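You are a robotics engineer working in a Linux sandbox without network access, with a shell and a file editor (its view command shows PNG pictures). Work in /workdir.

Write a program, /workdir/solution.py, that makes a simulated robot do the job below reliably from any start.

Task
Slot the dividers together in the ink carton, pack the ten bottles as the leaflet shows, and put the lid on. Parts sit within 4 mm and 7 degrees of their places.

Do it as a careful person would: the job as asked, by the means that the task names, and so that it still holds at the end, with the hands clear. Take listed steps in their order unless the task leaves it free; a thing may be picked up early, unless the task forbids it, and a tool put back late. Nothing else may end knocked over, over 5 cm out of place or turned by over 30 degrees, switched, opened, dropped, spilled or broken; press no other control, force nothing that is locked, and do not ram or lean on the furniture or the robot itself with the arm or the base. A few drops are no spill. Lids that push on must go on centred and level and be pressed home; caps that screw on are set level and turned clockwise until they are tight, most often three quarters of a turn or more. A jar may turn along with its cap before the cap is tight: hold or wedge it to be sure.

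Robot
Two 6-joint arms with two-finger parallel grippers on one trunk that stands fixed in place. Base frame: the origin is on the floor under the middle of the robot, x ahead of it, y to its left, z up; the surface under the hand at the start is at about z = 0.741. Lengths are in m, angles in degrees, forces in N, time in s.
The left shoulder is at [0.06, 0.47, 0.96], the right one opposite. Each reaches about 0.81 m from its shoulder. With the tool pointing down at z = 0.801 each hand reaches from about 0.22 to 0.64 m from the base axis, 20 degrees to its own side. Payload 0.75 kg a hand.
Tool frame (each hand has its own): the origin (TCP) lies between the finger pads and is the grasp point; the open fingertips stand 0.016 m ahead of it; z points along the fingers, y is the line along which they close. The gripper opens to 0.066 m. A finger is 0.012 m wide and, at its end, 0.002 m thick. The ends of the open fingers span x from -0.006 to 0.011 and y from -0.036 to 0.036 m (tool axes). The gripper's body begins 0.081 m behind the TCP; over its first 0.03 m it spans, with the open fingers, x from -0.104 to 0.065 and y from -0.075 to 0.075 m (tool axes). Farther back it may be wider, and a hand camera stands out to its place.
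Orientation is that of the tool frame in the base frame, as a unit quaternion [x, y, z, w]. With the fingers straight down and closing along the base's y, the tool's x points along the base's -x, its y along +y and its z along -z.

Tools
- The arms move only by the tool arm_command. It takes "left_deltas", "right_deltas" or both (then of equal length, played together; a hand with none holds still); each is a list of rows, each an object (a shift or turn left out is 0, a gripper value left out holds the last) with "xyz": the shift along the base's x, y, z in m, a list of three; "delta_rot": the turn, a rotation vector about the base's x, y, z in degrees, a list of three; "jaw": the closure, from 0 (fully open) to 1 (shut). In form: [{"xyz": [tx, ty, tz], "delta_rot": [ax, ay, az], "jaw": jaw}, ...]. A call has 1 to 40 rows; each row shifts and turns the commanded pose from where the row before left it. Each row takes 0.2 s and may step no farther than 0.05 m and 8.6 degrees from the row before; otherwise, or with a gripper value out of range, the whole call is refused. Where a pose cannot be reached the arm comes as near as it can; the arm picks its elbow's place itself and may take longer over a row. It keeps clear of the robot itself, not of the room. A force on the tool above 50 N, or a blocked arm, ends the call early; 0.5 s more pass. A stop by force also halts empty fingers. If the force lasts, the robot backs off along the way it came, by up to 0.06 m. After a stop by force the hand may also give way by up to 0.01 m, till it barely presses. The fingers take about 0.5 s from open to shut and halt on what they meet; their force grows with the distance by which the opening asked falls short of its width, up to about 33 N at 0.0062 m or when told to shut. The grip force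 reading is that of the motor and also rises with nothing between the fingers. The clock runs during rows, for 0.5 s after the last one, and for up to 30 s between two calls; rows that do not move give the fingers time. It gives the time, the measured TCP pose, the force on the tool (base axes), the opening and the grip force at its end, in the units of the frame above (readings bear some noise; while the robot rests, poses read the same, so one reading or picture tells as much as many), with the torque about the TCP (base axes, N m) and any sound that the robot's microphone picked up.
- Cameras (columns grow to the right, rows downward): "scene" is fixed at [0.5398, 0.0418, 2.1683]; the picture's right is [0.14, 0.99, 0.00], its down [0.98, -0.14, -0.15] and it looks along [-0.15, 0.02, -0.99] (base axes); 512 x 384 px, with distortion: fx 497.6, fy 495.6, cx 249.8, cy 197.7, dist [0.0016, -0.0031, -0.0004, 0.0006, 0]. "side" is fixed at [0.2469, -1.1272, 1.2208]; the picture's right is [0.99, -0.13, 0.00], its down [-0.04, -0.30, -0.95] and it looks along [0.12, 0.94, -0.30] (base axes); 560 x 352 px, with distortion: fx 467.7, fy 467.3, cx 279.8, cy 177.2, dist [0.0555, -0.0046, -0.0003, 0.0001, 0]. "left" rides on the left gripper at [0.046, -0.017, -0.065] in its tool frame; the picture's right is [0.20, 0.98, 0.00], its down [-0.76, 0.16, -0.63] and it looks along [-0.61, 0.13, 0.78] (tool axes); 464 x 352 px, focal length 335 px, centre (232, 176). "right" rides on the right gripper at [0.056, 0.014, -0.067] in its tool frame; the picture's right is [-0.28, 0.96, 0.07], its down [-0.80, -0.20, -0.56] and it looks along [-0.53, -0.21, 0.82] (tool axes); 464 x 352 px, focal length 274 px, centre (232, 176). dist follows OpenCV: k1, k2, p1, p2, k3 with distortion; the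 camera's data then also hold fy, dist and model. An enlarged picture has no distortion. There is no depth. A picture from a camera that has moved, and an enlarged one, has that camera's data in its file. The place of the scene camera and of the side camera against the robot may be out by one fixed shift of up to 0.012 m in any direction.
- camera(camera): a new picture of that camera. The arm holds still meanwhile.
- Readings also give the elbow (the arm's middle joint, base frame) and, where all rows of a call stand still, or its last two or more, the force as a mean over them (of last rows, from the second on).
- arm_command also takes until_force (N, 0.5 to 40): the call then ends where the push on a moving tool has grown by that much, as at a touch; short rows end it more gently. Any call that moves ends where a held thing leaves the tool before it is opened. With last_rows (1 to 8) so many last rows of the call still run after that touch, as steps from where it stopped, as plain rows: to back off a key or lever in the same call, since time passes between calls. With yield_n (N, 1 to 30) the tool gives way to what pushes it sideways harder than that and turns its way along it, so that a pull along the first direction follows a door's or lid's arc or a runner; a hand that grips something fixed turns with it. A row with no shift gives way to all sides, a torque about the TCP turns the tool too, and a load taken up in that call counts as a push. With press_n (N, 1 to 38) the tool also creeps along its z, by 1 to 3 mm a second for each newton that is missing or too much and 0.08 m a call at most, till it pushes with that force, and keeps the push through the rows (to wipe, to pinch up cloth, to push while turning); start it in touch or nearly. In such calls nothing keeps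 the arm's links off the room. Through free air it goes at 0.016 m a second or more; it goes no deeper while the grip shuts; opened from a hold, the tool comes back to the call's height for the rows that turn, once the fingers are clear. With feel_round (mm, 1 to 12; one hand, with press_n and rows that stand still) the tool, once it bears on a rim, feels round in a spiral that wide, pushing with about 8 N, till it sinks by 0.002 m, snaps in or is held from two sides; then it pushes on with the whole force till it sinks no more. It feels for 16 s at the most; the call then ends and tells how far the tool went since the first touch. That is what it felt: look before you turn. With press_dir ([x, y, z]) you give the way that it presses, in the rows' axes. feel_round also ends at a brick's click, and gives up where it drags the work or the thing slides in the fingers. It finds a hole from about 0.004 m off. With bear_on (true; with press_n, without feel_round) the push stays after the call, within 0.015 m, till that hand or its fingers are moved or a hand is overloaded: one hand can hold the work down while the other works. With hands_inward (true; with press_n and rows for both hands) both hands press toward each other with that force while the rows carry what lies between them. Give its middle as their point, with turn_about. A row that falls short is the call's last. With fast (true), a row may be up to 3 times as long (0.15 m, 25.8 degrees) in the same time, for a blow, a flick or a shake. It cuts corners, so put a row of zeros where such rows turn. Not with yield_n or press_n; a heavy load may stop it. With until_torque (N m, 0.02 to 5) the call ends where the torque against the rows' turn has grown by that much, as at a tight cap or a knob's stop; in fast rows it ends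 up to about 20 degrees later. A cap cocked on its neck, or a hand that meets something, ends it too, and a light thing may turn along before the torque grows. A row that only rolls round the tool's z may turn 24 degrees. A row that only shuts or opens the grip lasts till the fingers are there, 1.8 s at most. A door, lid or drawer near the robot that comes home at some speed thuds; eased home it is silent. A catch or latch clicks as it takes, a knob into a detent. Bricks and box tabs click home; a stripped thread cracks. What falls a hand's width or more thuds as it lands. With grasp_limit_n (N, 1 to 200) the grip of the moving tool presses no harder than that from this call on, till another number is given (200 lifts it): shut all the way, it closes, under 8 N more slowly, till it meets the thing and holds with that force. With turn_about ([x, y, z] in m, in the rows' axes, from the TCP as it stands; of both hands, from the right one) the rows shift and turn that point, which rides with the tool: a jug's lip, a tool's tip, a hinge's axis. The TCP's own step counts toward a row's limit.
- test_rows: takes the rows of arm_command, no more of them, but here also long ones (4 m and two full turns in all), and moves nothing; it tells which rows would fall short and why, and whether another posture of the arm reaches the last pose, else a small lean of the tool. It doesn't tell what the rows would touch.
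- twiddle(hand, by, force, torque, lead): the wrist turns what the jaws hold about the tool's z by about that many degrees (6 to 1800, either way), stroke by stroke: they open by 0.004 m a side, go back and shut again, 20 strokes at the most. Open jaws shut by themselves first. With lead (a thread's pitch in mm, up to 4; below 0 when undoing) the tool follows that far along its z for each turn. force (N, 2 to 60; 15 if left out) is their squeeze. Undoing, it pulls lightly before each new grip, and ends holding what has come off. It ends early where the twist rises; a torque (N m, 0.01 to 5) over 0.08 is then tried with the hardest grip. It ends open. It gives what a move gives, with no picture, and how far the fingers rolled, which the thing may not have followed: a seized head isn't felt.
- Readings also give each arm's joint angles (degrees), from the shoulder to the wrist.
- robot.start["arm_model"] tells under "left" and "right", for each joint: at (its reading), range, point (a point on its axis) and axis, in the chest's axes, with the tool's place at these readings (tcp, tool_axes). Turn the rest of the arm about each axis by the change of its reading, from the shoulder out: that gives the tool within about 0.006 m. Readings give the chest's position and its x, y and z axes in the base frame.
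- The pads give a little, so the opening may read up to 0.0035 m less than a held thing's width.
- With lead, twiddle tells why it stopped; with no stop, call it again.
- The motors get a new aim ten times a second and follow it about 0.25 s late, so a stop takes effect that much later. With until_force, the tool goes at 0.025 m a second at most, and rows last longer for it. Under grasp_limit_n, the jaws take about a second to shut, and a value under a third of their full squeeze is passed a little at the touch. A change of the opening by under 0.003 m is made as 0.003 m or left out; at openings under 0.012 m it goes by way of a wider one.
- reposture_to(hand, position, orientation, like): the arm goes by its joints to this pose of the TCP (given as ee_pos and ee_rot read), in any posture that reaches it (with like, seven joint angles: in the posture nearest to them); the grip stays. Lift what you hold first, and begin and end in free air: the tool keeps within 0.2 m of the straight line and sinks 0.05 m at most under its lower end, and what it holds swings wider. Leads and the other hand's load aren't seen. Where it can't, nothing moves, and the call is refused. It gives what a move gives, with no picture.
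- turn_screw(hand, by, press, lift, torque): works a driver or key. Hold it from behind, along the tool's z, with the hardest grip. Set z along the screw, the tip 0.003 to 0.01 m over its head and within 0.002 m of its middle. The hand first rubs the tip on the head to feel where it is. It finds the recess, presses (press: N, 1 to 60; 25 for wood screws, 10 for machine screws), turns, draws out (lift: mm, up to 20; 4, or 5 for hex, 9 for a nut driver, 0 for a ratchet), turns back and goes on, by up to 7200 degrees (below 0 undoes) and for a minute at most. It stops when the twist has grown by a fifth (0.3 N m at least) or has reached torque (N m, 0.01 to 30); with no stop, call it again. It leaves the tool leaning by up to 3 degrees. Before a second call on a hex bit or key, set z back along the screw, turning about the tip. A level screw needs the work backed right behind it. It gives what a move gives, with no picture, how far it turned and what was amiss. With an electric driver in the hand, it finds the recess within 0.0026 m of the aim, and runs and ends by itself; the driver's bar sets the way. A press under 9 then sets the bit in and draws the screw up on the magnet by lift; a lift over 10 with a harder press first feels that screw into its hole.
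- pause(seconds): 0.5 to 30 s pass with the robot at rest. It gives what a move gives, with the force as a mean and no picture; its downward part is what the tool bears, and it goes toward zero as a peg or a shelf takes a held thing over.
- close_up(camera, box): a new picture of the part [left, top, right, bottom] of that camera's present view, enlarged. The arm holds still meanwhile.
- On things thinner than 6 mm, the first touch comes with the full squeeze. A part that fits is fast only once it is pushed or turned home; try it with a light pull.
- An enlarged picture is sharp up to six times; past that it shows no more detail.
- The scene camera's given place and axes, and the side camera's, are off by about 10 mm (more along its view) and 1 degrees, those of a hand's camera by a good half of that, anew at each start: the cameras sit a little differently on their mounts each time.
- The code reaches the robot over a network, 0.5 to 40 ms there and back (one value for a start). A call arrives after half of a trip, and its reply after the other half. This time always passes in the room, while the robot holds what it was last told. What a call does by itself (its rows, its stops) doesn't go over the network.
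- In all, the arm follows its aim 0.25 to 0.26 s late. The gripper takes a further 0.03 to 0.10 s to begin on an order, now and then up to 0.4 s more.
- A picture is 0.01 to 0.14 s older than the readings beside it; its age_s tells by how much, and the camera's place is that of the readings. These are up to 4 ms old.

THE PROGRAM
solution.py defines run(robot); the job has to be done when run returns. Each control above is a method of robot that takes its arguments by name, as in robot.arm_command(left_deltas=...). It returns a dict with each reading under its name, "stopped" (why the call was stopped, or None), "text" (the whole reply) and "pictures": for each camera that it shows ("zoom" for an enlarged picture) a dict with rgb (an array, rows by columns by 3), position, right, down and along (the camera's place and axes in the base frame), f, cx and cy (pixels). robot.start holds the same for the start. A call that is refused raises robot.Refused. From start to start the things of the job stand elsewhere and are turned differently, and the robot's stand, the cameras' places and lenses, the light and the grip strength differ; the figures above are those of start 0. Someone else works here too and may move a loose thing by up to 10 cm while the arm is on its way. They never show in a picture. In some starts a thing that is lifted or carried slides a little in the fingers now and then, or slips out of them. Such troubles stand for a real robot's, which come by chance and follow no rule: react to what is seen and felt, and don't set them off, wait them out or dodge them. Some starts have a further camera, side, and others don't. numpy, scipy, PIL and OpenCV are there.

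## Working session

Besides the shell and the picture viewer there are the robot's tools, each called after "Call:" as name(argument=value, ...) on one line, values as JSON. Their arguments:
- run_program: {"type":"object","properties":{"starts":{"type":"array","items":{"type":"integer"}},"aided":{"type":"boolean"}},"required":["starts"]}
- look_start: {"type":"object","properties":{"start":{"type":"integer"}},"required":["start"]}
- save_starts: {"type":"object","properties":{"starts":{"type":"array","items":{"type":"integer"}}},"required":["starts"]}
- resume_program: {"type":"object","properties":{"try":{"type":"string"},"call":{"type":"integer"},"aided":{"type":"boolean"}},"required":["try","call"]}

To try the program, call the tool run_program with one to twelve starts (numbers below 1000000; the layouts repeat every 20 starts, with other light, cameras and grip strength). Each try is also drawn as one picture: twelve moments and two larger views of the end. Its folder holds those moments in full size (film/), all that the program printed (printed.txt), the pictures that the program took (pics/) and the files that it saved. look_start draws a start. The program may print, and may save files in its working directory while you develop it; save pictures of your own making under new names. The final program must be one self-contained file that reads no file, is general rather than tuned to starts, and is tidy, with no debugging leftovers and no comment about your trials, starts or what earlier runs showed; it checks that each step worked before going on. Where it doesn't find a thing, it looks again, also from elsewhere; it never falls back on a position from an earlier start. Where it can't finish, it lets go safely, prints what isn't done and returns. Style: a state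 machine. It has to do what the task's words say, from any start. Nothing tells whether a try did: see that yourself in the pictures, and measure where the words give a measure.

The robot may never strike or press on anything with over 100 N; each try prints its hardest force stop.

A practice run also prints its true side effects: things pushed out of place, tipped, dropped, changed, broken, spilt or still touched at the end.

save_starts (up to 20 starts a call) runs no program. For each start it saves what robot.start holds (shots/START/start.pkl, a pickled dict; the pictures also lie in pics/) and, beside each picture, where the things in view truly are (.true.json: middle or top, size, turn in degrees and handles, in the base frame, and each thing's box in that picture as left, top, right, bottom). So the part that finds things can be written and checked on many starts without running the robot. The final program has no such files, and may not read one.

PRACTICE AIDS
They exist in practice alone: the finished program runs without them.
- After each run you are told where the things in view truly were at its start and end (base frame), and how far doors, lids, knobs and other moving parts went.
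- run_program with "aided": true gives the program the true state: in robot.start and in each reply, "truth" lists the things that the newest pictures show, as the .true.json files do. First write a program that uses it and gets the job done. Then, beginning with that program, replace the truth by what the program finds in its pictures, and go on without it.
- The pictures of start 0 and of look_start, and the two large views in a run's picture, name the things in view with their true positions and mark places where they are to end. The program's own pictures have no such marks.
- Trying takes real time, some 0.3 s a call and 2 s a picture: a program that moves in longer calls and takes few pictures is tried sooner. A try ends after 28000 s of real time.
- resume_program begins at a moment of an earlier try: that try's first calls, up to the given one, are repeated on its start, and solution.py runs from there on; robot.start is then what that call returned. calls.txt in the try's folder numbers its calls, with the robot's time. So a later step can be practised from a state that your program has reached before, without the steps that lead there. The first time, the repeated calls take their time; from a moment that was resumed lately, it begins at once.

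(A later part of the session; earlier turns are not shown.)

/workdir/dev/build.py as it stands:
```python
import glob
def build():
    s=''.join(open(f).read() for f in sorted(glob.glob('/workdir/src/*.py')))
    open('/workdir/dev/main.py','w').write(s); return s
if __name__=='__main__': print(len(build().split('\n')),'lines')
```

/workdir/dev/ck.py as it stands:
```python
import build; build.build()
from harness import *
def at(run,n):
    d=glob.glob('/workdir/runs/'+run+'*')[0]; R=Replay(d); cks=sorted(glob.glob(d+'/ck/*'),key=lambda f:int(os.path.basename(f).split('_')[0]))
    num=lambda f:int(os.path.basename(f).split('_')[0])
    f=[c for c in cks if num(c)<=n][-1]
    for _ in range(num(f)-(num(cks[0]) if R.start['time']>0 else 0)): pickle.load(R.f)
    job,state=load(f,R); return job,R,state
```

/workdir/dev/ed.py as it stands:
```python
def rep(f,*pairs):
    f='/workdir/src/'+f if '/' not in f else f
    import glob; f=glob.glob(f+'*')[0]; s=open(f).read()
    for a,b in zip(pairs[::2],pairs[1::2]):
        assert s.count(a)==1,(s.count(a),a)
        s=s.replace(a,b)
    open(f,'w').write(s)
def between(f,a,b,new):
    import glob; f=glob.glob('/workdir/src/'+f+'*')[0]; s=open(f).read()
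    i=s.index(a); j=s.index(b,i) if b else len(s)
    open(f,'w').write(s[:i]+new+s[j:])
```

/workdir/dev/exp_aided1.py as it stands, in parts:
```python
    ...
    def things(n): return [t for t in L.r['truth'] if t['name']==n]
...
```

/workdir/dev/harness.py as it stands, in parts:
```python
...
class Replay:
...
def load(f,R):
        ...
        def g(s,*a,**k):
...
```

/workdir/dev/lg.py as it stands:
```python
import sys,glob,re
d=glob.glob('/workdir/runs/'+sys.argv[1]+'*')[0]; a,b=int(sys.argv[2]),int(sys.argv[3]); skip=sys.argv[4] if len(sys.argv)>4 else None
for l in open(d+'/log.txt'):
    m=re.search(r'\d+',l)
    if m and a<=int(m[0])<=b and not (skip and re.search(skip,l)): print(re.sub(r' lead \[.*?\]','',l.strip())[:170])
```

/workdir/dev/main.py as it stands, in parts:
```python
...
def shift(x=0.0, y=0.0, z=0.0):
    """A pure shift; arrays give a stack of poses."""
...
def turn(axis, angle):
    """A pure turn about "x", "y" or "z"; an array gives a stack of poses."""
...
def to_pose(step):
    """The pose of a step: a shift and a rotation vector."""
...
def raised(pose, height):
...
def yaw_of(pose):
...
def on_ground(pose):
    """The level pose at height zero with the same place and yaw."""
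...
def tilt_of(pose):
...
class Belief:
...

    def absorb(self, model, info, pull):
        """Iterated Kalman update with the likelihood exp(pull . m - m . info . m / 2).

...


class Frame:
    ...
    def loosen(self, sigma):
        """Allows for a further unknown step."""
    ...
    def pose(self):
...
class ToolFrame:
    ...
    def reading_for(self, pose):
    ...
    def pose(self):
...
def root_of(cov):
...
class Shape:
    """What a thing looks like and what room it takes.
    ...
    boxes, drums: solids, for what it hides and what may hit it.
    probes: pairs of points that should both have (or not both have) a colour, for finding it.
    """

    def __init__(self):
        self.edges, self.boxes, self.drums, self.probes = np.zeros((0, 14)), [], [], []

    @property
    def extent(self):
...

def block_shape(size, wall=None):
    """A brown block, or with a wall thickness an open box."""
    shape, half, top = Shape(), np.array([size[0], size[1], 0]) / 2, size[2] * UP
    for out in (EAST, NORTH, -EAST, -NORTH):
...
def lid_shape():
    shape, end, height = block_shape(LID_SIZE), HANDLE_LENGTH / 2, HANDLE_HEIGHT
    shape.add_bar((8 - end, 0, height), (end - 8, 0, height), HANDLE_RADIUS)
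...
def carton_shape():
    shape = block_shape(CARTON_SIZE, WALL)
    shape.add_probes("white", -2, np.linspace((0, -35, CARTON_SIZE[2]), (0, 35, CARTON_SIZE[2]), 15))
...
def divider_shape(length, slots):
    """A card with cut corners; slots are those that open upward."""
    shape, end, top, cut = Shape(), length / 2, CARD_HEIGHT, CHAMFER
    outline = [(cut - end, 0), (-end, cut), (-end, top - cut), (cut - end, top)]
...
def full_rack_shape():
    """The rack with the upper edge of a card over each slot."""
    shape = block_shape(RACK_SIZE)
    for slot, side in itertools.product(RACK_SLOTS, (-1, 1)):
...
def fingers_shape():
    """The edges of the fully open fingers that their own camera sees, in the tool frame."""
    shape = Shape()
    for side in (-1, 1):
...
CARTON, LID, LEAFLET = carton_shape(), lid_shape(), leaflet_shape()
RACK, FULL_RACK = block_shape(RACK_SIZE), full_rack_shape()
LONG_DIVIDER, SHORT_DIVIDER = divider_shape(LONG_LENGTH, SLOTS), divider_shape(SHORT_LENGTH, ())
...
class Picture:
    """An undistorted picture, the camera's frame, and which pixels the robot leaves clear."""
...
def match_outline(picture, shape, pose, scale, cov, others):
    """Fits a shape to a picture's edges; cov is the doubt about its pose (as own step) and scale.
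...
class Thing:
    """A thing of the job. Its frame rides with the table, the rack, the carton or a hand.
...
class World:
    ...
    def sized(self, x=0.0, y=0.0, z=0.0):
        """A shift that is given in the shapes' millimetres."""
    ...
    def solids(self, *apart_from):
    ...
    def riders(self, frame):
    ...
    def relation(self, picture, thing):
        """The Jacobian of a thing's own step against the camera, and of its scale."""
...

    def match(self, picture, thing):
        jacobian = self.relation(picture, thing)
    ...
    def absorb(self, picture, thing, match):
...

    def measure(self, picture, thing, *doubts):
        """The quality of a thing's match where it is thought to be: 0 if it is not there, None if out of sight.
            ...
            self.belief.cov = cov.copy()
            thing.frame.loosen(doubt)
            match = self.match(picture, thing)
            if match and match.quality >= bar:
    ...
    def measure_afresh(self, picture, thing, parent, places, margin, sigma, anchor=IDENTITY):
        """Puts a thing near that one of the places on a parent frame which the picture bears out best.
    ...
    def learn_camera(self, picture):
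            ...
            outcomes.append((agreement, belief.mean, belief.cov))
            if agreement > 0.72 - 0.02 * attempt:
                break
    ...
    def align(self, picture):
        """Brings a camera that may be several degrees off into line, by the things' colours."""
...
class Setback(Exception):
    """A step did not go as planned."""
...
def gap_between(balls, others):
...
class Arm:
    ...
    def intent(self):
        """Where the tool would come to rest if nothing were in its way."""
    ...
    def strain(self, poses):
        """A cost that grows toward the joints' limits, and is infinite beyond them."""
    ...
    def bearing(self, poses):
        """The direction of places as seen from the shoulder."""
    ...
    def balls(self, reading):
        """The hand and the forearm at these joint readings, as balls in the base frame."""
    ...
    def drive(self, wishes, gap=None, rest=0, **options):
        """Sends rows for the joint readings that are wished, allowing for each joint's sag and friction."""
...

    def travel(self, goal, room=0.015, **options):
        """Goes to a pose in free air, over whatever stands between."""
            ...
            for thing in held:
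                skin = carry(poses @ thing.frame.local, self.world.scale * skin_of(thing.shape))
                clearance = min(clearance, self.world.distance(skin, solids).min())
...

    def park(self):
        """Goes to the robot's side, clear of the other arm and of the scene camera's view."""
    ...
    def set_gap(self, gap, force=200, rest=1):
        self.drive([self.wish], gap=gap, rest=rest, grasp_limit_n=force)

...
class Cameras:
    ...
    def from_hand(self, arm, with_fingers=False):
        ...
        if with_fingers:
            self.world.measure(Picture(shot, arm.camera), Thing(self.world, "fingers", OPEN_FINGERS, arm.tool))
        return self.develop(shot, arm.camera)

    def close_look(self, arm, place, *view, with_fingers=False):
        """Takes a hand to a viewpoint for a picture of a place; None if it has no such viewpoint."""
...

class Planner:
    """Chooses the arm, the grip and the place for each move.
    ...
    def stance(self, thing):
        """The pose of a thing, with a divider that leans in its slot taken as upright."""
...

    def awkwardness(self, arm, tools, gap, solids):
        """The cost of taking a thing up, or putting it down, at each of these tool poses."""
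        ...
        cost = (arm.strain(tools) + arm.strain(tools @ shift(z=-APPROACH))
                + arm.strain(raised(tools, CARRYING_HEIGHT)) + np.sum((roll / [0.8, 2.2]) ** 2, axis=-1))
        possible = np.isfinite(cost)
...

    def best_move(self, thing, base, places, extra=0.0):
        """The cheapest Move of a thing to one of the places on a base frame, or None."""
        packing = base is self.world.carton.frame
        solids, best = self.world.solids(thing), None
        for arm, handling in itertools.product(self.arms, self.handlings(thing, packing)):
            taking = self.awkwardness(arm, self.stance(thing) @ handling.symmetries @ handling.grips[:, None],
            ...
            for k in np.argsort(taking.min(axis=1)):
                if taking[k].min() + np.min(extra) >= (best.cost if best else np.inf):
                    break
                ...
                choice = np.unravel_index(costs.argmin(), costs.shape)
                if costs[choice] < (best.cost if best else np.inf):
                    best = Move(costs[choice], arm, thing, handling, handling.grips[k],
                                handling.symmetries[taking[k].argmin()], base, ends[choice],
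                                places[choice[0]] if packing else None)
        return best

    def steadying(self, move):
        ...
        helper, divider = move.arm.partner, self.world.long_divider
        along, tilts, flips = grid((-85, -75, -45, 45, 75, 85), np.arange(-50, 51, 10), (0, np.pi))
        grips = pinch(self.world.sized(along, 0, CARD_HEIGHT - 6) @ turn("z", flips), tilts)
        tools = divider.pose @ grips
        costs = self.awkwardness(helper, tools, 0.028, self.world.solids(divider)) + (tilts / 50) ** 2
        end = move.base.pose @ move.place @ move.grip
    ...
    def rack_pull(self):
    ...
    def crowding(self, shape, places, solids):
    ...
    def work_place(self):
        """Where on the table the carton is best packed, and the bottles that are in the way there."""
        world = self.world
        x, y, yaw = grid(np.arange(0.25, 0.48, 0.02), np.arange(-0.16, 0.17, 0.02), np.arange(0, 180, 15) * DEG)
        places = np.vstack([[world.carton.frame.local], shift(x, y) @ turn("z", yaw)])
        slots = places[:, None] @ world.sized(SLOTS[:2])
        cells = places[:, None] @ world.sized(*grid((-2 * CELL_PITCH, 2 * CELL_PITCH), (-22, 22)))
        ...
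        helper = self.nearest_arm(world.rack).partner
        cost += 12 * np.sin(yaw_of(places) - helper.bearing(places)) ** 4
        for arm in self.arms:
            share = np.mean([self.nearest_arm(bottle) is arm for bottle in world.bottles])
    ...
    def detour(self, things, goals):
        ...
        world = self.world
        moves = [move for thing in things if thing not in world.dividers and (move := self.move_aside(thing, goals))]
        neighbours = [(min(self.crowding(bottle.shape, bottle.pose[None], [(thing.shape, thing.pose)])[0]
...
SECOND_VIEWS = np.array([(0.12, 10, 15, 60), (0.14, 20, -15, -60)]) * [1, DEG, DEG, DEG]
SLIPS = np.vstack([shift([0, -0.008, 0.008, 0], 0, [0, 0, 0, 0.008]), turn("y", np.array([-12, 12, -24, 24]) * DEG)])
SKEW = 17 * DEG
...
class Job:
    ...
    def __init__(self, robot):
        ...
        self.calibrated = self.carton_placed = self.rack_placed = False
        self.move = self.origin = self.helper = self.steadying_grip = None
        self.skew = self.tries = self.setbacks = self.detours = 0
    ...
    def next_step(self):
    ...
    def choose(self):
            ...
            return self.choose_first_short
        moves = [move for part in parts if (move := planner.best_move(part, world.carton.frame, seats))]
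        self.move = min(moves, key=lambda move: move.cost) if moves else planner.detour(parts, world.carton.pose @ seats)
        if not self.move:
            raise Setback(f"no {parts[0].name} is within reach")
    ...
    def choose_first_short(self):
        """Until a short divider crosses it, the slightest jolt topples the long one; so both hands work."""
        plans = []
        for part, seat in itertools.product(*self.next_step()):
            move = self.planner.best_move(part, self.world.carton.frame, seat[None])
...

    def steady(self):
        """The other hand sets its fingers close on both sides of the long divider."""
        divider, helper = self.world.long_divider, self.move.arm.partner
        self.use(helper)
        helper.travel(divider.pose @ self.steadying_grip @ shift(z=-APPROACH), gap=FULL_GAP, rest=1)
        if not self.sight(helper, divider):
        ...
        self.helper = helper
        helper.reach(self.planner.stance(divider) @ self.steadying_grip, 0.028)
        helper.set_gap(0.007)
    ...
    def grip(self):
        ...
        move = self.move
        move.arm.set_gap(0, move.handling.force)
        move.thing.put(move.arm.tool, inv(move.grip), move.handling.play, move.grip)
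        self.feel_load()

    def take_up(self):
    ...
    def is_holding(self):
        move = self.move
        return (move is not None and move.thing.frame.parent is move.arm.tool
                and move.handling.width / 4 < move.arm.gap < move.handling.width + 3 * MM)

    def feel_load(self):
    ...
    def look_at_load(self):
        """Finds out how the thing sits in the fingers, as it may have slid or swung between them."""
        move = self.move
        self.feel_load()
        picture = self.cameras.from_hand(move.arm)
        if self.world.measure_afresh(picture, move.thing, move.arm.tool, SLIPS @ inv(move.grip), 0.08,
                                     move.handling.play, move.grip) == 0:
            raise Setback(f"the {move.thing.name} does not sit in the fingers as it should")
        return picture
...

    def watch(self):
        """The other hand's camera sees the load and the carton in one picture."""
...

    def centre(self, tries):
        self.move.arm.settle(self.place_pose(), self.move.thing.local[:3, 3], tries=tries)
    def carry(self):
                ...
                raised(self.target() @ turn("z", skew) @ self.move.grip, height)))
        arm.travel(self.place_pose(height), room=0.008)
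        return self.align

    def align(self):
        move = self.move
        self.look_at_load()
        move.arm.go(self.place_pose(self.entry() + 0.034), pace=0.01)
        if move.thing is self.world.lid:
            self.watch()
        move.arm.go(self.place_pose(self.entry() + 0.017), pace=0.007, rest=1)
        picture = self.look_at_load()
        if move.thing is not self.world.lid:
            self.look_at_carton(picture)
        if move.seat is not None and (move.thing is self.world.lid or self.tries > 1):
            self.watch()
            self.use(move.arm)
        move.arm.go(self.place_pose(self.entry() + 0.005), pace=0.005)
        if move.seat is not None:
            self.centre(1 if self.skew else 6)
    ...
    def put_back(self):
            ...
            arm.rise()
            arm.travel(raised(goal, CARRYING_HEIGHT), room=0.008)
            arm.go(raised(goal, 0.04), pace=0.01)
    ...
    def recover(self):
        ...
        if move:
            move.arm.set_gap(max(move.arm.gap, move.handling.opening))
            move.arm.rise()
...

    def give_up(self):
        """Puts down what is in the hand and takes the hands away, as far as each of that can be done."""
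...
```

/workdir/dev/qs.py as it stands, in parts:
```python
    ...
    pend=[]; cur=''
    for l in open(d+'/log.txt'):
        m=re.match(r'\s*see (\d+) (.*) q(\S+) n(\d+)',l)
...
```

```bash
cd /workdir/dev; export OMP_NUM_THREADS=1; cp -r ../src ../src_030; cat > /tmp/e.py <<'E'
from ed import *
rep('60','''    def best_move(self, thing, base, places, extra=0.0):
        """The cheapest Move of a thing to one of the places on a base frame, or None."""
''','''    def best_move(self, thing, base, places, extra=0.0, surcharge=None):
        """The cheapest Move of a thing to one of the places on a base frame, or None.

        Further costs may be given: extra for each place, and surcharge as a function of the Move.
        """
''','''                if costs[choice] < (best.cost if best else np.inf):
                    best = Move(costs[choice], arm, thing, handling, handling.grips[k],
                                handling.symmetries[taking[k].argmin()], base, ends[choice],
                                places[choice[0]] if packing else None)
        return best
''','''                move = Move(costs[choice], arm, thing, handling, handling.grips[k],
                            handling.symmetries[taking[k].argmin()], base, ends[choice],
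                            places[choice[0]] if packing else None)
                if surcharge and move.cost < bar:
                    move = move._replace(cost=move.cost + surcharge(move))
                if move.cost < bar:
                    best, bar = move, move.cost
        return best
''','''solids, best = self.world.solids(thing), None
''','''solids, best, bar = self.world.solids(thing), None, np.inf
''','''>= (best.cost if best else np.inf):''','''>= bar:''')
between('70','''        plans = []
''','''    def steady(''','''        planner = self.planner
        moves = [planner.best_move(part, self.world.carton.frame, seat[None],
                                   surcharge=lambda move: min(planner.steadying(move)[0], 100))
                 for part, seat in itertools.product(*self.next_step())]
        self.move = cheapest(moves)
        if not self.move:
            raise Setback("no short divider is within reach")
        return self.steady if self.move.cost < 100 else self.inspect

''')
rep('70','''        divider, helper = self.world.long_divider, self.move.arm.partner
''','''        divider, helper = self.world.long_divider, self.move.arm.partner
        _, grip = self.planner.steadying(self.move)
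''','divider.pose @ self.steadying_grip','divider.pose @ grip','stance(divider) @ self.steadying_grip','stance(divider) @ grip',
'self.helper = self.steadying_grip = None','self.helper = None',
'''        moves = [move for part in parts if (move := planner.best_move(part, world.carton.frame, seats))]
        self.move = min(moves, key=lambda move: move.cost) if moves else planner.detour(parts, world.carton.pose @ seats)
''','''        self.move = (cheapest(planner.best_move(part, world.carton.frame, seats) for part in parts)
                     or planner.detour(parts, world.carton.pose @ seats))
''')
rep('60','''class Planner:''','''def cheapest(moves):
    return min(filter(None, moves), key=lambda move: move.cost, default=None)


class Planner:''')
between('60','''        moves = [move for thing in things if''',None,'''        move = cheapest(self.move_aside(thing, goals) for thing in things if thing not in world.dividers)
        neighbours = [(min(self.crowding(bottle.shape, bottle.pose[None], [(thing.shape, thing.pose)])[0]
                           for thing in things), bottle)
                      for bottle in world.riders(world.table) if bottle in world.bottles and bottle not in things]
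        for distance, bottle in sorted(neighbours, key=lambda entry: entry[0]):
            if not move and distance < 0.08:
                move = self.move_aside(bottle, reserved=on_ground(things[0].pose))
        return move
''')
rep('50','poses @ thing.frame.local','poses @ thing.local')
E
python3 - < /tmp/e.py; cat > t_steady.py <<'E'
from ck import *
for run in sys.argv[1:]:
    d=glob.glob('/workdir/runs/'+run+'*')[0]; n=int([l for l in open(d+'/log.txt') if 'CALIBRATE>' in l][0].split()[0])
    job,R,state=at(run,n); w=job.world; pl=job.planner; t=time.time()
    place,way=pl.work_place(); w.carton.put(w.table,place,KNOWN)
    for b in way: b.found=False
    w.long_divider.put(w.carton.frame,w.sized(0,0,FLOOR),KNOWN); w.long_divider.seat=w.sized(0,0,FLOOR); job.left_end=1
    for s in w.short_dividers: s.frame.nominal=s.frame.nominal
    w.rack.frame.nominal=shift(*pl.rack_pull())@w.rack.frame.nominal
    try: job.choose_first_short()
    except Setback as e: print(run,e); continue
    m=job.move; c,g=pl.steadying(m); H=m.arm.partner; q=H.joints.reading_for(w.long_divider.pose@g); end=m.base.pose@m.place@m.grip
    apart=min(gap_between(H.balls(q),m.arm.balls(m.arm.joints.reading_for(p))) for p in raised(end,np.linspace(0,.1,4)))
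    print(run[-3:],place[:2,3]*1000,'%.0f'%(yaw_of(place)/DEG),m.arm.side[0],'cost %.1f help %.1f tilt %.0f'%(m.cost-c,c,180-tilt_of(m.grip)/DEG),'at %.0f tilt %.0f'%(g[0,3]*1000,180-tilt_of(g)/DEG),(q/DEG).round().astype(int),'apart %.0f'%(apart*1000),'%.0fs'%(time.time()-t))
E
python3 t_steady.py 030_start{300,301,302,303,305,308,309,311,314} > /tmp/o1 2>&1 & sleep 2; python3 t_steady.py 030_start{315,316,317} 023_start{204,206,207,210,212,213} >/tmp/o2 2>&1; wait; cat /tmp/o1 /tmp/o2 | sed 's/  */ /g'
```

```text
/workdir/dev/t_steady.py:14: RuntimeWarning: invalid value encountered in cast
 print(run[-3:],place[:2,3]*1000,'%.0f'%(yaw_of(place)/DEG),m.arm.side[0],'cost %.1f help %.1f tilt %.0f'%(m.cost-c,c,180-tilt_of(m.grip)/DEG),'at %.0f tilt %.0f'%(g[0,3]*1000,180-tilt_of(g)/DEG),(q/DEG).round().astype(int),'apart %.0f'%(apart*1000),'%.0fs'%(time.time()-t))
300 [330.0 40.0] 45 l cost 1.0 help 3.4 tilt 10 at -81 tilt 20 [ 68 31 99 -14 32 -142] apart 36 5s
301 [350.0 60.0] 90 l cost 1.3 help 3.4 tilt 10 at -79 tilt 30 [ 52 38 94 35 29 110] apart 39 5s
302 [310.0 40.0] 75 l cost 1.5 help 4.7 tilt 10 at -92 tilt 20 [ 59 29 103 12 30 151] apart 40 5s
303 [350.0 -0.0] 30 l cost 0.9 help 5.1 tilt 10 at -88 tilt 10 [ 65 34 94 -10 48 -136] apart 25 6s
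305 [430.0 140.0] 60 l cost 0.9 help 6.9 tilt 10 at -86 tilt 30 [57 50 68 4 33 -5] apart 18 1s
308 [310.0 60.0] 90 l cost 1.4 help 4.2 tilt 10 at -82 tilt 30 [ 54 33 101 42 25 111] apart 39 5s
309 [310.0 40.0] 75 l cost 1.2 help 6.0 tilt 10 at -78 tilt 20 [ 60 32 99 8 32 156] apart 29 3s
311 [310.0 40.0] 60 l cost -inf help inf tilt 10 at -73 tilt 50 [ 65 -9223372036854775808 -9223372036854775808 -9223372036854775808 -9223372036854775808 -9223372036854775808] apart nan 2s
314 [350.0 40.0] 60 l cost -inf help inf tilt 10 at -74 tilt 50 [ 60 -9223372036854775808 -9223372036854775808 -9223372036854775808 -9223372036854775808 -9223372036854775808] apart nan 2s
315 [430.0 60.0] 30 l cost 0.4 help 3.0 tilt 10 at -78 tilt 30 [ 64 44 81 -30 33 -123] apart 42 2s
316 [310.0 60.0] 90 l cost 1.2 help 4.7 tilt 10 at -78 tilt 30 [ 55 35 99 39 26 110] apart 39 5s
317 [310.0 60.0] 90 l cost 1.5 help 4.1 tilt 10 at -77 tilt 30 [ 55 33 101 41 28 114] apart 38 5s
204 [350.0 20.0] 30 l cost 1.3 help 6.7 tilt 10 at -86 tilt 10 [ 68 36 91 -11 47 -135] apart 18 5s
206 [350.0 40.0] 75 l cost 1.0 help 6.6 tilt 10 at -76 tilt 20 [ 57 34 96 8 32 154] apart 24 3s
207 [310.0 40.0] 90 l cost 1.3 help 3.7 tilt 10 at -80 tilt 30 [ 56 30 106 36 22 112] apart 44 5s
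210 [310.0 40.0] 75 l cost 1.3 help 8.4 tilt 10 at -88 tilt 20 [ 62 30 105 10 24 159] apart 31 2s
212 [270.0 40.0] 90 l cost 2.0 help 8.1 tilt 0 at -87 tilt 20 [ 58 28 107 25 28 133] apart 20 5s
213 [270.0 40.0] 90 l cost 1.4 help 3.7 tilt 10 at -82 tilt 30 [ 57 26 112 44 23 109] apart 47 5s
```

```bash
cd /workdir/dev; export OMP_NUM_THREADS=1; python3 - <<'E'
from ed import *
rep('60','''        cost += 12 * np.sin(yaw_of(places) - helper.bearing(places)) ** 4
''','''        cost += 50 * (np.abs(np.sin(yaw_of(places) - helper.bearing(places))) - 0.5) ** 2
''','''        """Where on the table the carton is best packed, and the bottles that are in the way there."""
''','''        """Where on the table the carton is best packed, and the bottles that are in the way there.

        Both hands have the most room in a carton that points about 30 degrees past the helping arm's shoulder.
        """
''')
E
sed -i 's/(q\/DEG).round().astype(int)/np.nan_to_num(q\/DEG).round().astype(int)/' t_steady.py; python3 t_steady.py 030_start{300,301,302,303,305,308,309,311,314} > /tmp/o1 2>&1 & sleep 2; python3 t_steady.py 030_start{315,316,317} 023_start{204,206,207,210,212,213} >/tmp/o2 2>&1; wait; cat /tmp/o1 /tmp/o2 | sed 's/  */ /g'
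```

```text
300 [350.0 40.0] 30 l cost 1.1 help 3.0 tilt 10 at -81 tilt 20 [ 70 36 91 -19 40 -123] apart 36 5s
301 [350.0 60.0] 90 l cost 1.3 help 3.4 tilt 10 at -79 tilt 30 [ 52 38 94 35 29 110] apart 39 5s
302 [350.0 -0.0] 30 l cost 1.3 help 3.7 tilt 10 at -92 tilt 20 [ 68 30 102 -22 35 -129] apart 40 6s
303 [350.0 -0.0] 30 l cost 0.9 help 5.1 tilt 10 at -88 tilt 10 [ 65 34 94 -10 48 -136] apart 25 6s
305 [450.0 120.0] 30 l cost 1.0 help 3.4 tilt 10 at -81 tilt 30 [ 64 55 58 -22 45 -133] apart 38 2s
308 [310.0 60.0] 90 l cost 1.4 help 4.2 tilt 10 at -82 tilt 30 [ 54 33 101 42 25 111] apart 39 5s
309 [310.0 40.0] 90 l cost 1.3 help 4.2 tilt 10 at -78 tilt 20 [ 56 34 95 17 38 131] apart 29 5s
311 [330.0 20.0] 30 l cost 1.1 help 5.5 tilt 10 at -85 tilt 10 [ 70 35 91 -11 44 -133] apart 23 5s
314 [370.0 20.0] 30 l cost 0.9 help 4.9 tilt 10 at -87 tilt 20 [ 66 34 96 -19 37 -127] apart 36 5s
315 [430.0 60.0] 30 l cost 0.4 help 3.0 tilt 10 at -78 tilt 30 [ 64 44 81 -30 33 -123] apart 42 2s
316 [310.0 60.0] 90 l cost 1.2 help 4.7 tilt 10 at -78 tilt 30 [ 55 35 99 39 26 110] apart 39 5s
317 [310.0 60.0] 90 l cost 1.5 help 4.1 tilt 10 at -77 tilt 30 [ 55 33 101 41 28 114] apart 38 5s
204 [350.0 20.0] 30 l cost 1.3 help 6.7 tilt 10 at -86 tilt 10 [ 68 36 91 -11 47 -135] apart 18 5s
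206 [350.0 40.0] 75 l cost 1.0 help 6.6 tilt 10 at -76 tilt 20 [ 57 34 96 8 32 154] apart 24 3s
207 [310.0 40.0] 90 l cost 1.3 help 3.7 tilt 10 at -80 tilt 30 [ 56 30 106 36 22 112] apart 44 5s
210 [310.0 40.0] 90 l cost 1.5 help 4.8 tilt 10 at -80 tilt 30 [ 55 31 106 45 22 107] apart 38 6s
212 [350.0 20.0] 30 l cost 1.1 help 7.3 tilt 10 at -86 tilt 10 [ 65 35 91 -4 45 -137] apart 15 6s
213 [350.0 20.0] 30 l cost 1.0 help 3.5 tilt 10 at -91 tilt 20 [ 69 30 99 -21 37 -125] apart 41 4s
```

```bash
cd /workdir/dev; export OMP_NUM_THREADS=1; python3 - <<'E'
from ed import *
rep('60','def awkwardness(self, arm, tools, gap, solids):','def awkwardness(self, arm, tools, gap, solids, lift=CARRYING_HEIGHT):',
'arm.strain(raised(tools, CARRYING_HEIGHT))','arm.strain(raised(tools, lift))',
'np.arange(-50, 51, 10), (0, np.pi))','np.arange(-50, 51, 5), (0, np.pi))',
'self.world.solids(divider)) + (tilts / 50) ** 2','self.world.solids(divider), lift=0) + (tilts / 50) ** 2')
E
python3 t_steady.py 030_start{303,305,309,311} > /tmp/o1 2>&1 & sleep 2; python3 t_steady.py 023_start{204,206,212} >/tmp/o2 2>&1; wait; cat /tmp/o1 /tmp/o2 | sed 's/  */ /g'
```

```text
303 [350.0 -0.0] 30 l cost 0.9 help 4.5 tilt 10 at -88 tilt 15 [ 66 33 98 -16 42 -130] apart 30 10s
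305 [450.0 120.0] 30 l cost 1.0 help 3.5 tilt 10 at -81 tilt 30 [ 64 55 58 -22 45 -133] apart 38 3s
309 [310.0 40.0] 90 l cost 1.3 help 3.5 tilt 10 at -78 tilt 25 [ 55 33 99 27 33 121] apart 36 7s
311 [330.0 20.0] 30 l cost 1.1 help 5.1 tilt 10 at -85 tilt 15 [ 72 34 95 -18 38 -127] apart 28 8s
204 [350.0 20.0] 30 l cost 1.3 help 6.6 tilt 10 at -87 tilt 15 [ 69 35 95 -17 41 -129] apart 24 9s
206 [350.0 40.0] 75 l cost 1.0 help 5.6 tilt 10 at -76 tilt 25 [ 56 33 101 16 25 146] apart 31 5s
212 [350.0 20.0] 30 l cost 1.1 help 6.4 tilt 10 at -87 tilt 15 [ 67 33 95 -10 39 -131] apart 21 9s
```

```bash
cd /workdir/dev; export OMP_NUM_THREADS=1; python3 show.py 030_start316 572 | grep -E 'carton|lid'; python3 show.py 030_start317 592 | grep -E 'carton|lid'; cd ..; python3 mont.py 2 700 /tmp/rp/ov/572.png /tmp/rp/ov/592.png; cd dev; python3 lg.py 030_start317 548 680 'mv|divider|bottle' | cut -c1-120 | head -60
```

```text
    see 572 carton q0.47 n187 [0.1 0.1 0 0 0 0] sd [0.3 0.2 0.3 0.1 0.1 0.2] 
    see 572 lid q0.77 n342 [-0.6 -0.3 0.2 0.4 -0.4 -0.1] sd [0.4 0.4 0.4 0.2 0.1 0.1] 
    see 592 carton q0.56 n98 [-0.3 0.1 0 0 0 -0.1] sd [0.3 0.2 0.3 0.1 0.1 0.1] 
    see 592 lid q0.91 n338 [-0.9 -0.1 -0.2 0.1 0 -0.1] sd [0.3 0.3 0.4 0.2 0.1 0.1] 
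548 t757 TAKE_UP>carry
549 t760 CARRY>align
see 550 lid q0.73 n139 [0.9 -0.4 0.6 -0.4 0 0] sd [1.5 0.1 0.1 0.1 0.3 0.2]
see 553 carton q0.65 n356 [-0.1 0.2 0 0 0 -0.1] sd [0.2 0.2 0.3 0.1 0.1 0.1]
see 553 lid q0.87 n350 [-0.8 -0.6 0.1 0 -0.4 0] sd [0.4 0.3 0.3 0.2 0.1 0.1]
see 555 lid q0.69 n137 [0.7 0.5 0 0 0.4 0.1] sd [1.6 0.1 0.2 0.1 0.3 0.2]
see 557 carton q0.71 n109 [6.3 -6.5 0.2 0 0 3.2] sd [0.4 0.3 0.3 0.1 0.1 0.2]
see 557 lid q0.91 n344 [-1.2 -0.5 -0.5 0.2 -0.2 -0.1] sd [0.4 0.3 0.3 0.2 0.1 0.1]
559 t780 ALIGN>lower est [0.3 0.3 19 0.1 -0.2 0]
564 t792 LOWER>back_off est [-2.6 -4.3 11.9 -0.5 1 0.1]
565 t793 BACK_OFF>carry
566 t794 CARRY>align
see 567 lid q0.71 n144 [2.5 -3.7 1.3 -3.8 -1.5 -0.3] sd [1.5 0.1 0.2 0.1 0.3 0.2]
see 570 carton q0.76 n313 [-7 8.5 0 0 0 -3] sd [0.3 0.2 0.3 0.1 0.1 0.1]
see 570 lid q0.86 n348 [-0.9 -0.7 -0.6 0.1 -0.2 0] sd [0.3 0.4 0.4 0.2 0.1 0.1]
see 572 lid q0.71 n147 [0.5 0.6 0.6 -0.2 0.1 0.2] sd [1.5 0.1 0.2 0.1 0.3 0.2]
see 574 carton q0.58 n205 [2.8 -3.3 0.3 0 -0.1 1.3] sd [0.3 0.2 0.3 0.1 0.1 0.2]
see 574 lid q0.91 n348 [-0.2 -0.4 -0.7 0.1 0 -0.1] sd [0.4 0.3 0.3 0.2 0.1 0.1]
577 t815 ALIGN>lower est [-0.1 -0.1 18.1 0.2 0.1 0.2]
582 t826 LOWER>back_off est [-3.2 -2.7 12.5 -0.5 0.9 0]
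583 t828 BACK_OFF>carry
584 t829 CARRY>align
see 585 lid q0.71 n148 [1.2 -0.3 1.1 -0.7 -0.5 -0.1] sd [1.6 0.1 0.2 0.1 0.3 0.2]
see 588 carton q0.74 n356 [-3.7 3.4 -0.1 0 0 -1.2] sd [0.2 0.2 0.3 0.1 0.1 0.1]
see 588 lid q0.86 n347 [-0.8 -0.6 -0.7 0 -0.1 -0.1] sd [0.3 0.4 0.4 0.2 0.1 0.1]
see 590 lid q0.70 n148 [0.4 0.5 0.7 0 0.1 0.2] sd [1.6 0.1 0.2 0.1 0.3 0.2]
see 592 carton q0.52 n67 [2.9 -3.7 0.2 0 0 1.6] sd [0.3 0.2 0.3 0.1 0.1 0.2]
see 592 lid q0.91 n336 [-0.7 -0.2 -0.5 0.1 0 -0.1] sd [0.3 0.3 0.4 0.2 0.1 0.1]
595 t850 ALIGN>lower est [0.4 0.1 18.5 0 0 -0.1]
600 t861 LOWER>back_off est [-3.1 -2.9 12.6 -0.5 0.9 0.1]
601 t863 BACK_OFF>carry
602 t864 CARRY>align
see 603 lid q0.73 n146 [1.9 -1.2 0.9 -1.4 -0.9 -0.2] sd [1.5 0.1 0.2 0.1 0.3 0.2]
see 606 carton q0.75 n351 [-3.8 4.7 -0.1 0 0 -1.5] sd [0.2 0.2 0.3 0.1 0.1 0.1]
see 606 lid q0.86 n345 [-0.4 -0.8 -0.1 -0.1 -0.2 0.1] sd [0.3 0.4 0.4 0.2 0.1 0.1]
see 608 lid q0.72 n150 [0.4 0.7 0.1 0 0.2 0] sd [1.6 0.1 0.2 0.1 0.3 0.2]
see 610 carton q0.70 n177 [1.3 -1.6 0.2 0 0 0.4] sd [0.3 0.2 0.3 0.1 0.1 0.1]
see 610 lid q0.91 n335 [-0.5 0 -0.8 0.1 -0.1 -0.1] sd [0.3 0.3 0.4 0.2 0.1 0.1]
613 t884 ALIGN>lower est [0.3 0.4 19.8 0.1 -0.1 0]
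618 t891 LOWER>release est [1.6 1.9 1 0.1 -0.5 -0.2]
623 t897 RELEASE>verify
see 624 lid q0.95 n316 [0.4 -0.9 0.9 -0.1 0 0] sd [0.6 0.2 0.4 0.2 0.4 0.1]
624 t897 VERIFY>choose est [-0.3 0.8 0.9 0.1 0 0]
624 t897 CHOOSE>finish
625 t904 FINISH>report
PRINT 625 The carton is packed and its lid is on.
```

View /workdir/v/m.png

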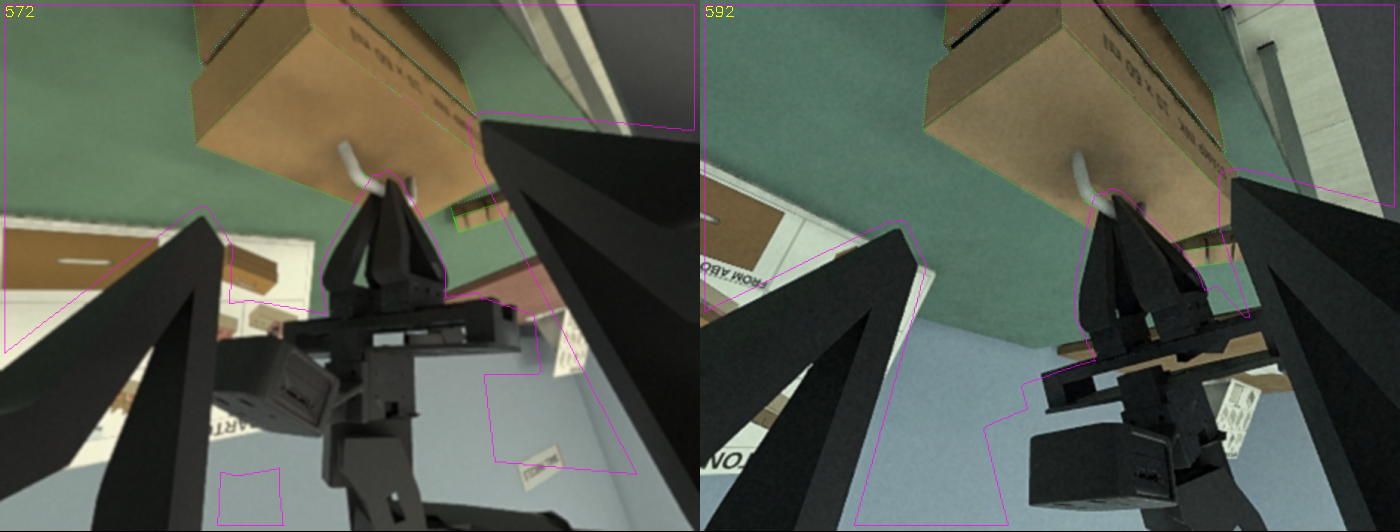

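```bash
cd /workdir/dev; export OMP_NUM_THREADS=1; python3 - <<'E'
import glob,numpy as np
for d in sorted(glob.glob('../runs/030*')):
    s='';qs=[];att=[]
    for l in open(d+'/log.txt'):
        if 'attempt' in l or 'learnt' in l:
            if qs: att.append(np.mean(qs))
            qs=[.45] if 'attempt' in l else []
        if 'learnt' in l: s+=' %.0f'%(100*max(att))+('x%d'%len(att) if len(att)>1 else '')+('' if 'True' in l else '!'); att=[]
        if 'see' in l.split()[:1] and qs: qs.append(0 if 'FAIL' in l else float(l.split(' q')[1][:4]))
    print(d[-3:],s)
E
grep -n "_MATCH" ../src/*
```

```text
300  79 72x2 66x4 79 77 77 68x4 73 74 76 76 78 73 78
301  77 76 71x2 80 73 74 78 75 66x5 76 79 74 78 66x4
302  78 80 70x2 80 78 82 80 77 81 29x8! 33x8! 82x3 74 15x8! 79 77 35x8! 80x3
303  77 78 62x6 79 79 70x2 78 83 74 81 76 81 76 78
305  79 82 69x4 68x3 79 81 80 73 65x5 76 79 70x3 65x5 73
308  77x2 61x7 77x7 81 81 76 82 71x2 70x3 73 74 74 72x2 62x6
309  76 82 77x3 76x3 68x6 76 77x4 80 80 80 83 79 80 76
311  77 76 73 72 77 80 78 81 80 80 84 79 68x4 66x4
314  71x3 72x2 67x4 74 75 72 71x2 73 73 76 78 78 75 68x4
315  73 71x2 69x3 75 75 77 76 80 80 80 80 81 76 79
316  79 82 77 84 82 79 70x3 73 74 75 79 75 75 75
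317  75 80 77 80 77 77 70x2 81 75 82 79 79 76 80
../src/30_vision.py:6:HALF_HIDDEN_MATCH, GOOD_MATCH, SURE_MATCH = 0.36, 0.45, 0.56
../src/40_world.py:128:        cov, best, bar = self.belief.cov, None, GOOD_MATCH
../src/40_world.py:135:            bar = max(bar, SURE_MATCH)
../src/40_world.py:157:        best, bar = None, GOOD_MATCH
../src/40_world.py:184:        outcomes = [(GOOD_MATCH, belief.mean, belief.cov)]
../src/40_world.py:189:            agreement = np.mean([GOOD_MATCH] + [quality for quality in qualities if quality is not None])
../src/40_world.py:195:        return agreement > GOOD_MATCH
../src/40_world.py:231:        return match if match and match.quality >= (HALF_HIDDEN_MATCH if thing is self.rack else SURE_MATCH) else None
```

```bash
cd /workdir/dev; export OMP_NUM_THREADS=1; python3 - <<'E'
from ed import *
rep('20','''    probes: pairs of points that should both have (or not both have) a colour, for finding it.
    """

    def __init__(self):
        self.edges,''','''    probes: pairs of points that should both have (or not both have) a colour, for finding it.
    least_match: a match of its edges that is worse than this may be chance.
    """

    def __init__(self, least_match=0.56):
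        self.least_match = least_match
        self.edges,''',
'''def block_shape(size, wall=None):''','''def block_shape(size, least_match, wall=None):''',
'shape, half, top = Shape(), np.array','shape, half, top = Shape(least_match), np.array',
'block_shape(LID_SIZE)','block_shape(LID_SIZE, 0.55)','block_shape(CARTON_SIZE, WALL)','block_shape(CARTON_SIZE, 0.5, WALL)',
'shape = block_shape(RACK_SIZE)','shape = block_shape(RACK_SIZE, 0.45)','= block_shape(RACK_SIZE), full','= block_shape(RACK_SIZE, 0.45), full',
'shape, end, top, cut = Shape(), length','shape, end, top, cut = Shape(0.5 if len(slots) else 0.56), length',
'''in the tool frame."""
    shape = Shape()''','''in the tool frame."""
    shape = Shape(0.75)''')
rep('30','''HALF_HIDDEN_MATCH, GOOD_MATCH, SURE_MATCH = 0.36, 0.45, 0.56''','''HALF_HIDDEN_MATCH, SURE_MATCH = 0.36, 0.58''')
between('40','''    def match(self''','''    def absorb(''','''    def match(self, picture, thing, restarts=0):
        """The best Match of a thing. While it is a mediocre one, the fit is restarted from elsewhere."""
        jacobian = self.relation(picture, thing)
        cov, others = jacobian @ self.belief.cov @ jacobian.T, self.solids(thing)
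        best = match_outline(picture, thing.shape, thing.pose, thing.scale, cov, others)
        for step in 0.7 * RANDOM.standard_normal((restarts, 7)) @ root_of(cov).T:
            if best and best.quality < thing.shape.least_match + 0.2:
                match = match_outline(picture, thing.shape, thing.pose @ to_pose(step), thing.scale, cov, others)
                if match and match.quality > best.quality + 0.04:
                    best = match
        return best

''')
rep('40','def measure(self, picture, thing, *doubts):','def measure(self, picture, thing, *doubts, restarts=2):',
'self.belief.cov, None, GOOD_MATCH','self.belief.cov, None, thing.shape.least_match',
'''            thing.frame.loosen(doubt)
            match = self.match(picture, thing)''','''            thing.frame.loosen(doubt)
            match = self.match(picture, thing, restarts)''',
'best, bar = None, GOOD_MATCH','best, bar = None, thing.shape.least_match',
'''        outcomes = [(GOOD_MATCH, belief.mean, belief.cov)]''','''        outcomes = [(SURE_MATCH, belief.mean, belief.cov)]''',
'np.mean([GOOD_MATCH] +','np.mean([SURE_MATCH] +','agreement > 0.72 - 0.02','agreement > 0.74 - 0.02','return agreement > GOOD_MATCH','return agreement > SURE_MATCH')
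rep('50','''            self.world.measure(Picture(shot, arm.camera), Thing(self.world, "fingers", OPEN_FINGERS, arm.tool))
''','''            fingers = Thing(self.world, "fingers", OPEN_FINGERS, arm.tool)
            self.world.measure(Picture(shot, arm.camera), fingers, restarts=40)
''','self.drive([self.wish], gap=gap, rest=rest, grasp_limit_n=force)','self.drive([], gap=gap, rest=1 + rest, grasp_limit_n=force)',
'''    def park(self):''','''    def touch_down(self):
        """Goes straight down until something bears the hand or its load."""
        while self.pose[2, 3] - self.intent[2, 3] < 0.008:
            self.go(raised(self.intent, -0.005), touching=True)

    def park(self):''','def travel(self, goal, room=0.015, **options):','def travel(self, goal, room=0.025, **options):')
rep('70','''        move.arm.set_gap(0, move.handling.force)
''','''        move.arm.set_gap(0, move.handling.force)
        if move.arm.gap > move.handling.width + 3 * MM:
            raise Setback(f"the fingers have met something thicker than the {move.thing.name}")
''','''        return (move is not None and move.thing.frame.parent is move.arm.tool
                and move.handling.width / 4 < move.arm.gap < move.handling.width + 3 * MM)
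''','''        return move is not None and move.thing.frame.parent is move.arm.tool and move.arm.gap > move.handling.width / 4
''','''        picture = self.cameras.from_hand(move.arm)
        if self.world.measure_afresh(picture, move.thing, move.arm.tool, SLIPS @ inv(move.grip), 0.08,
                                     move.handling.play, move.grip) == 0:
''','''        picture, places = self.cameras.from_hand(move.arm), SLIPS @ inv(move.grip)
        if move.thing is world.lid:
            handle = world.sized(z=HANDLE_HEIGHT)
            places = np.vstack([places, inv(move.grip) @ handle @ turn("x", SWINGS) @ inv(handle)])
        if world.measure_afresh(picture, move.thing, move.arm.tool, places, 0.08, move.handling.play, move.grip) == 0:
''','''between them."""
        move = self.move
''','''between them."""
        move, world = self.move, self.world
''','''SLIPS = np.vstack([shift([0, -0.008, 0.008, 0], 0, [0, 0, 0, 0.008]), turn("y", np.array([-12, 12, -24, 24]) * DEG)])''',
'''SWINGS = np.array([-12, 12, -24, 24, -38, 38]) * DEG
SLIPS = np.vstack([shift([0, -0.008, 0.008, 0], 0, [0, 0, 0, 0.008]), turn("y", SWINGS)])''',
'arm.travel(self.place_pose(height), room=0.008)','arm.travel(self.place_pose(height))',
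'arm.travel(raised(goal, CARRYING_HEIGHT), room=0.008)','arm.travel(raised(goal, CARRYING_HEIGHT))',
'max(move.arm.gap, move.handling.opening)','max(move.arm.gap + 0.006, move.handling.opening)')
between('70','''    def watch(self)''','''    def centre(''','''    def watch(self, with_carton=True):
        """The other hand's camera sees the load and the carton in one picture."""
        watcher = self.move.arm.partner
        picture = (self.cameras.from_hand(watcher) if self.helper or not with_carton
                   else self.cameras.close_look(watcher, raised(self.target(), self.entry()), 0.17, 50 * DEG))
        if picture and with_carton:
            self.look_at_carton(picture)
        if picture:
            self.world.measure(picture, self.move.thing, SEATED)

''')
between('70','''    def align(self)''','''        move.arm.go(self.place_pose(self.entry() + 0.005)''','''    def align(self):
        """Brings the load to just above the rim. The lid hides the carton from the hand that holds it."""
        move, is_lid = self.move, self.move.thing is self.world.lid
        self.look_at_load()
        if is_lid:
            self.watch()
        move.arm.go(self.place_pose(self.entry() + 0.034), pace=0.01)
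        move.arm.go(self.place_pose(self.entry() + (0.026 if is_lid else 0.017)), pace=0.007, rest=1)
        picture = self.look_at_load()
        if not is_lid:
            self.look_at_carton(picture)
        if is_lid or self.tries > 1:
            self.watch(with_carton=not is_lid)
            self.use(move.arm)
''')
between('70','''    def give_up(self)''','''            try:
                step()''','''    def set_down(self):
        if self.is_holding():
            self.move.arm.touch_down()
            self.let_go()

    def give_up(self):
        """Puts down what is in the hand and takes the hands away, as far as each of that can be done."""
        leaving = [step for arm in self.arms for step in (arm.rise, arm.park)]
        for step in [self.put_back, self.set_down, self.dismiss_helper] + leaving:
''')
E
python3 lg.py 030_start316 562 590 'divider|bottle' | cut -c1-130 | head -40
```

```text
mv 562 l [549.9 561.3 825] off [-0.4 -0.2 0 0 0 0.5] ----+- gap 6.1 F [-0.7 0.1 -6.9]
mv 563 l [550.7 560.7 908.9] off [0 -0.4 0.1 -0.1 0.1 0.4] ----+- gap 6.1 F [-1.4 -0.7 -6.7]
563 t739 TAKE_UP>carry
mv 564 l [316.1 57.7 905.8] off [4.5 0.4 -3 0.2 -0.3 -0.1] --++-+ gap 6.1 F [7.1 -11 -2.2]
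564 t747 CARRY>align
see 565 lid q0.94 n102 [5.7 13.5 1.3 12.2 -4.1 0.8] sd [4 0.1 0.2 0.1 0.5 0.2]
mv 566 l [311.7 57.7 893.5] off [-1.8 -0.3 -3.1 0.3 -0.3 -0.4] ++--++ gap 6.1 F [-10.3 13.1 -1.5]
mv 567 r [238.1 -101.1 974.7] off [2.3 -1.2 -1.8 -0.1 -0.1 0.1] ++++-- gap 65.9 F [0.5 -0.1 3.8]
see 568 carton q0.56 n296 [-0.7 0.3 0 0 0 0] sd [0.3 0.2 0.3 0.1 0.1 0.1]
see 568 lid q0.78 n333 [-0.2 -0.3 0.3 0.2 -0.1 0] sd [0.4 0.3 0.3 0.2 0.1 0.1]
mv 569 l [315.1 56.4 878.6] off [0.7 -1.9 -0.7 -0.1 0.4 0.2] +++--+ gap 6.1 F [2.4 -2.5 4.5]
see 570 lid q0.83 n116 [-0.3 0.2 -0.4 -0.3 0.5 0] sd [4.1 0.1 0.2 0.1 0.5 0.2]
mv 571 r [236.1 -100.6 973.9] off [0 -1.4 -2.6 -0.3 0 0.2] ++--++ gap 65.9 F [-3.3 -10.3 -4.6]
see 572 carton q0.47 n187 [0.1 0.1 0 0 0 0] sd [0.3 0.2 0.3 0.1 0.1 0.2]
see 572 lid q0.77 n342 [-0.6 -0.3 0.2 0.4 -0.4 -0.1] sd [0.4 0.4 0.4 0.2 0.1 0.1]
mv 573 r [221.2 -679.9 1029.6] off [1.2 0.1 -0.4 -0.8 -0.3 0.1] ----++ gap 65.9 F [0.9 -2.3 -7.2]
mv 574 l [315.3 57.3 868.7] off [0.4 -0.2 1.2 0 -0.2 0.2] ++++-+ gap 6.1 F [2.1 -2.7 3.1]
mv 575 l [312.8 60.8 862.8] off [-2.1 3.3 -5.9 0.6 0.3 0.1] +++-++ gap 6.1 F [4.8 -7 2]
mv 576 l [314.7 58 863.8] off [0.5 -0.4 0.8 -0.1 0 0.1] ++---+ gap 6.1 F [-9 10.3 -1]
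576 t767 ALIGN>lower est [-0.3 0 16 0.1 -0.1 0.1]
mv 577 l [315.5 56.5 860.8] off [0.6 -1.1 3 -0.4 -0.2 -0.3] ++---+ gap 6.1 F [-9.6 12.1 0.8]
mv 578 l [315.9 56.5 858] off [1.4 -1.5 3.1 -0.5 -0.2 -0.2] +++--+ gap 6.1 F [-0.4 -0.1 3.5]
mv 579 l [315.5 56.6 856.4] off [1.5 -1.8 4.2 -0.7 -0.4 -0.2] +++--+ gap 6.1 F [3.1 -2.9 3.9]
mv 580 l [313.8 57.7 850.2] off [0.1 -1.2 -0.2 -0.2 0.1 -0.3] +++-++ gap 6.1 F [2.1 -4.2 0.9]
mv 581 l [314.8 57.7 850.3] off [0.5 -1.1 2 -0.2 0.2 -0.6] +++--+ gap 6.1 F [2.3 -4.1 2.6]
mv 582 l [315.3 57.5 850.1] off [0.7 -1.3 3.9 -0.4 0.1 -0.6] +++--+ gap 6.1 F [1.7 -2.6 3.5]
582 t774 LOWER>release est [0.2 0.1 2.3 -0.3 -0.1 -0.6]
mv 583 l [315.8 55.7 848.3] off [1 -1.8 12.5 -0.6 -0.1 -0.1] +++--+ gap 6.1 F [-0.2 1.9 14.9]
mv 584 l [316.2 55.7 849.6] off [1.4 -1.8 1.8 -0.4 -0.1 -0.1] +---+- gap 6.1 F [-0.8 0.1 -7.9]
mv 585 l [316.4 56 850.4] off [1.5 -1.5 2.6 -0.3 -0.2 0] +---+- gap 30.2 F [-0.4 0.8 -6.6]
mv 586 l [322.7 53.7 882] off [-0.2 -0.4 2.3 -0.2 -0.3 -0.2] +--++- gap 30.2 F [-1.6 1.2 -7]
mv 587 l [332.2 52.1 919.6] off [1.1 0.8 -1.4 0.1 0 -0.2] ++-++- gap 65.9 F [-12.4 13.9 -2.5]
587 t780 RELEASE>verify
see 588 lid q0.97 n336 [1.1 1.6 1.2 -0.1 0.1 -0.1] sd [0.4 0.2 0.3 0.2 0.4 0.1]
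588 t780 VERIFY>choose est [1 1.4 1.2 -0.1 0.1 -0.1]
588 t780 CHOOSE>finish
mv 589 l [222.7 678.7 1032.9] off [2.7 -1.3 2.9 0.8 -0.5 -0.4] +-++-- gap 65.9 F [5.9 7.2 4.7]
589 t786 FINISH>report
PRINT 589 The carton is packed and its lid is on.
```

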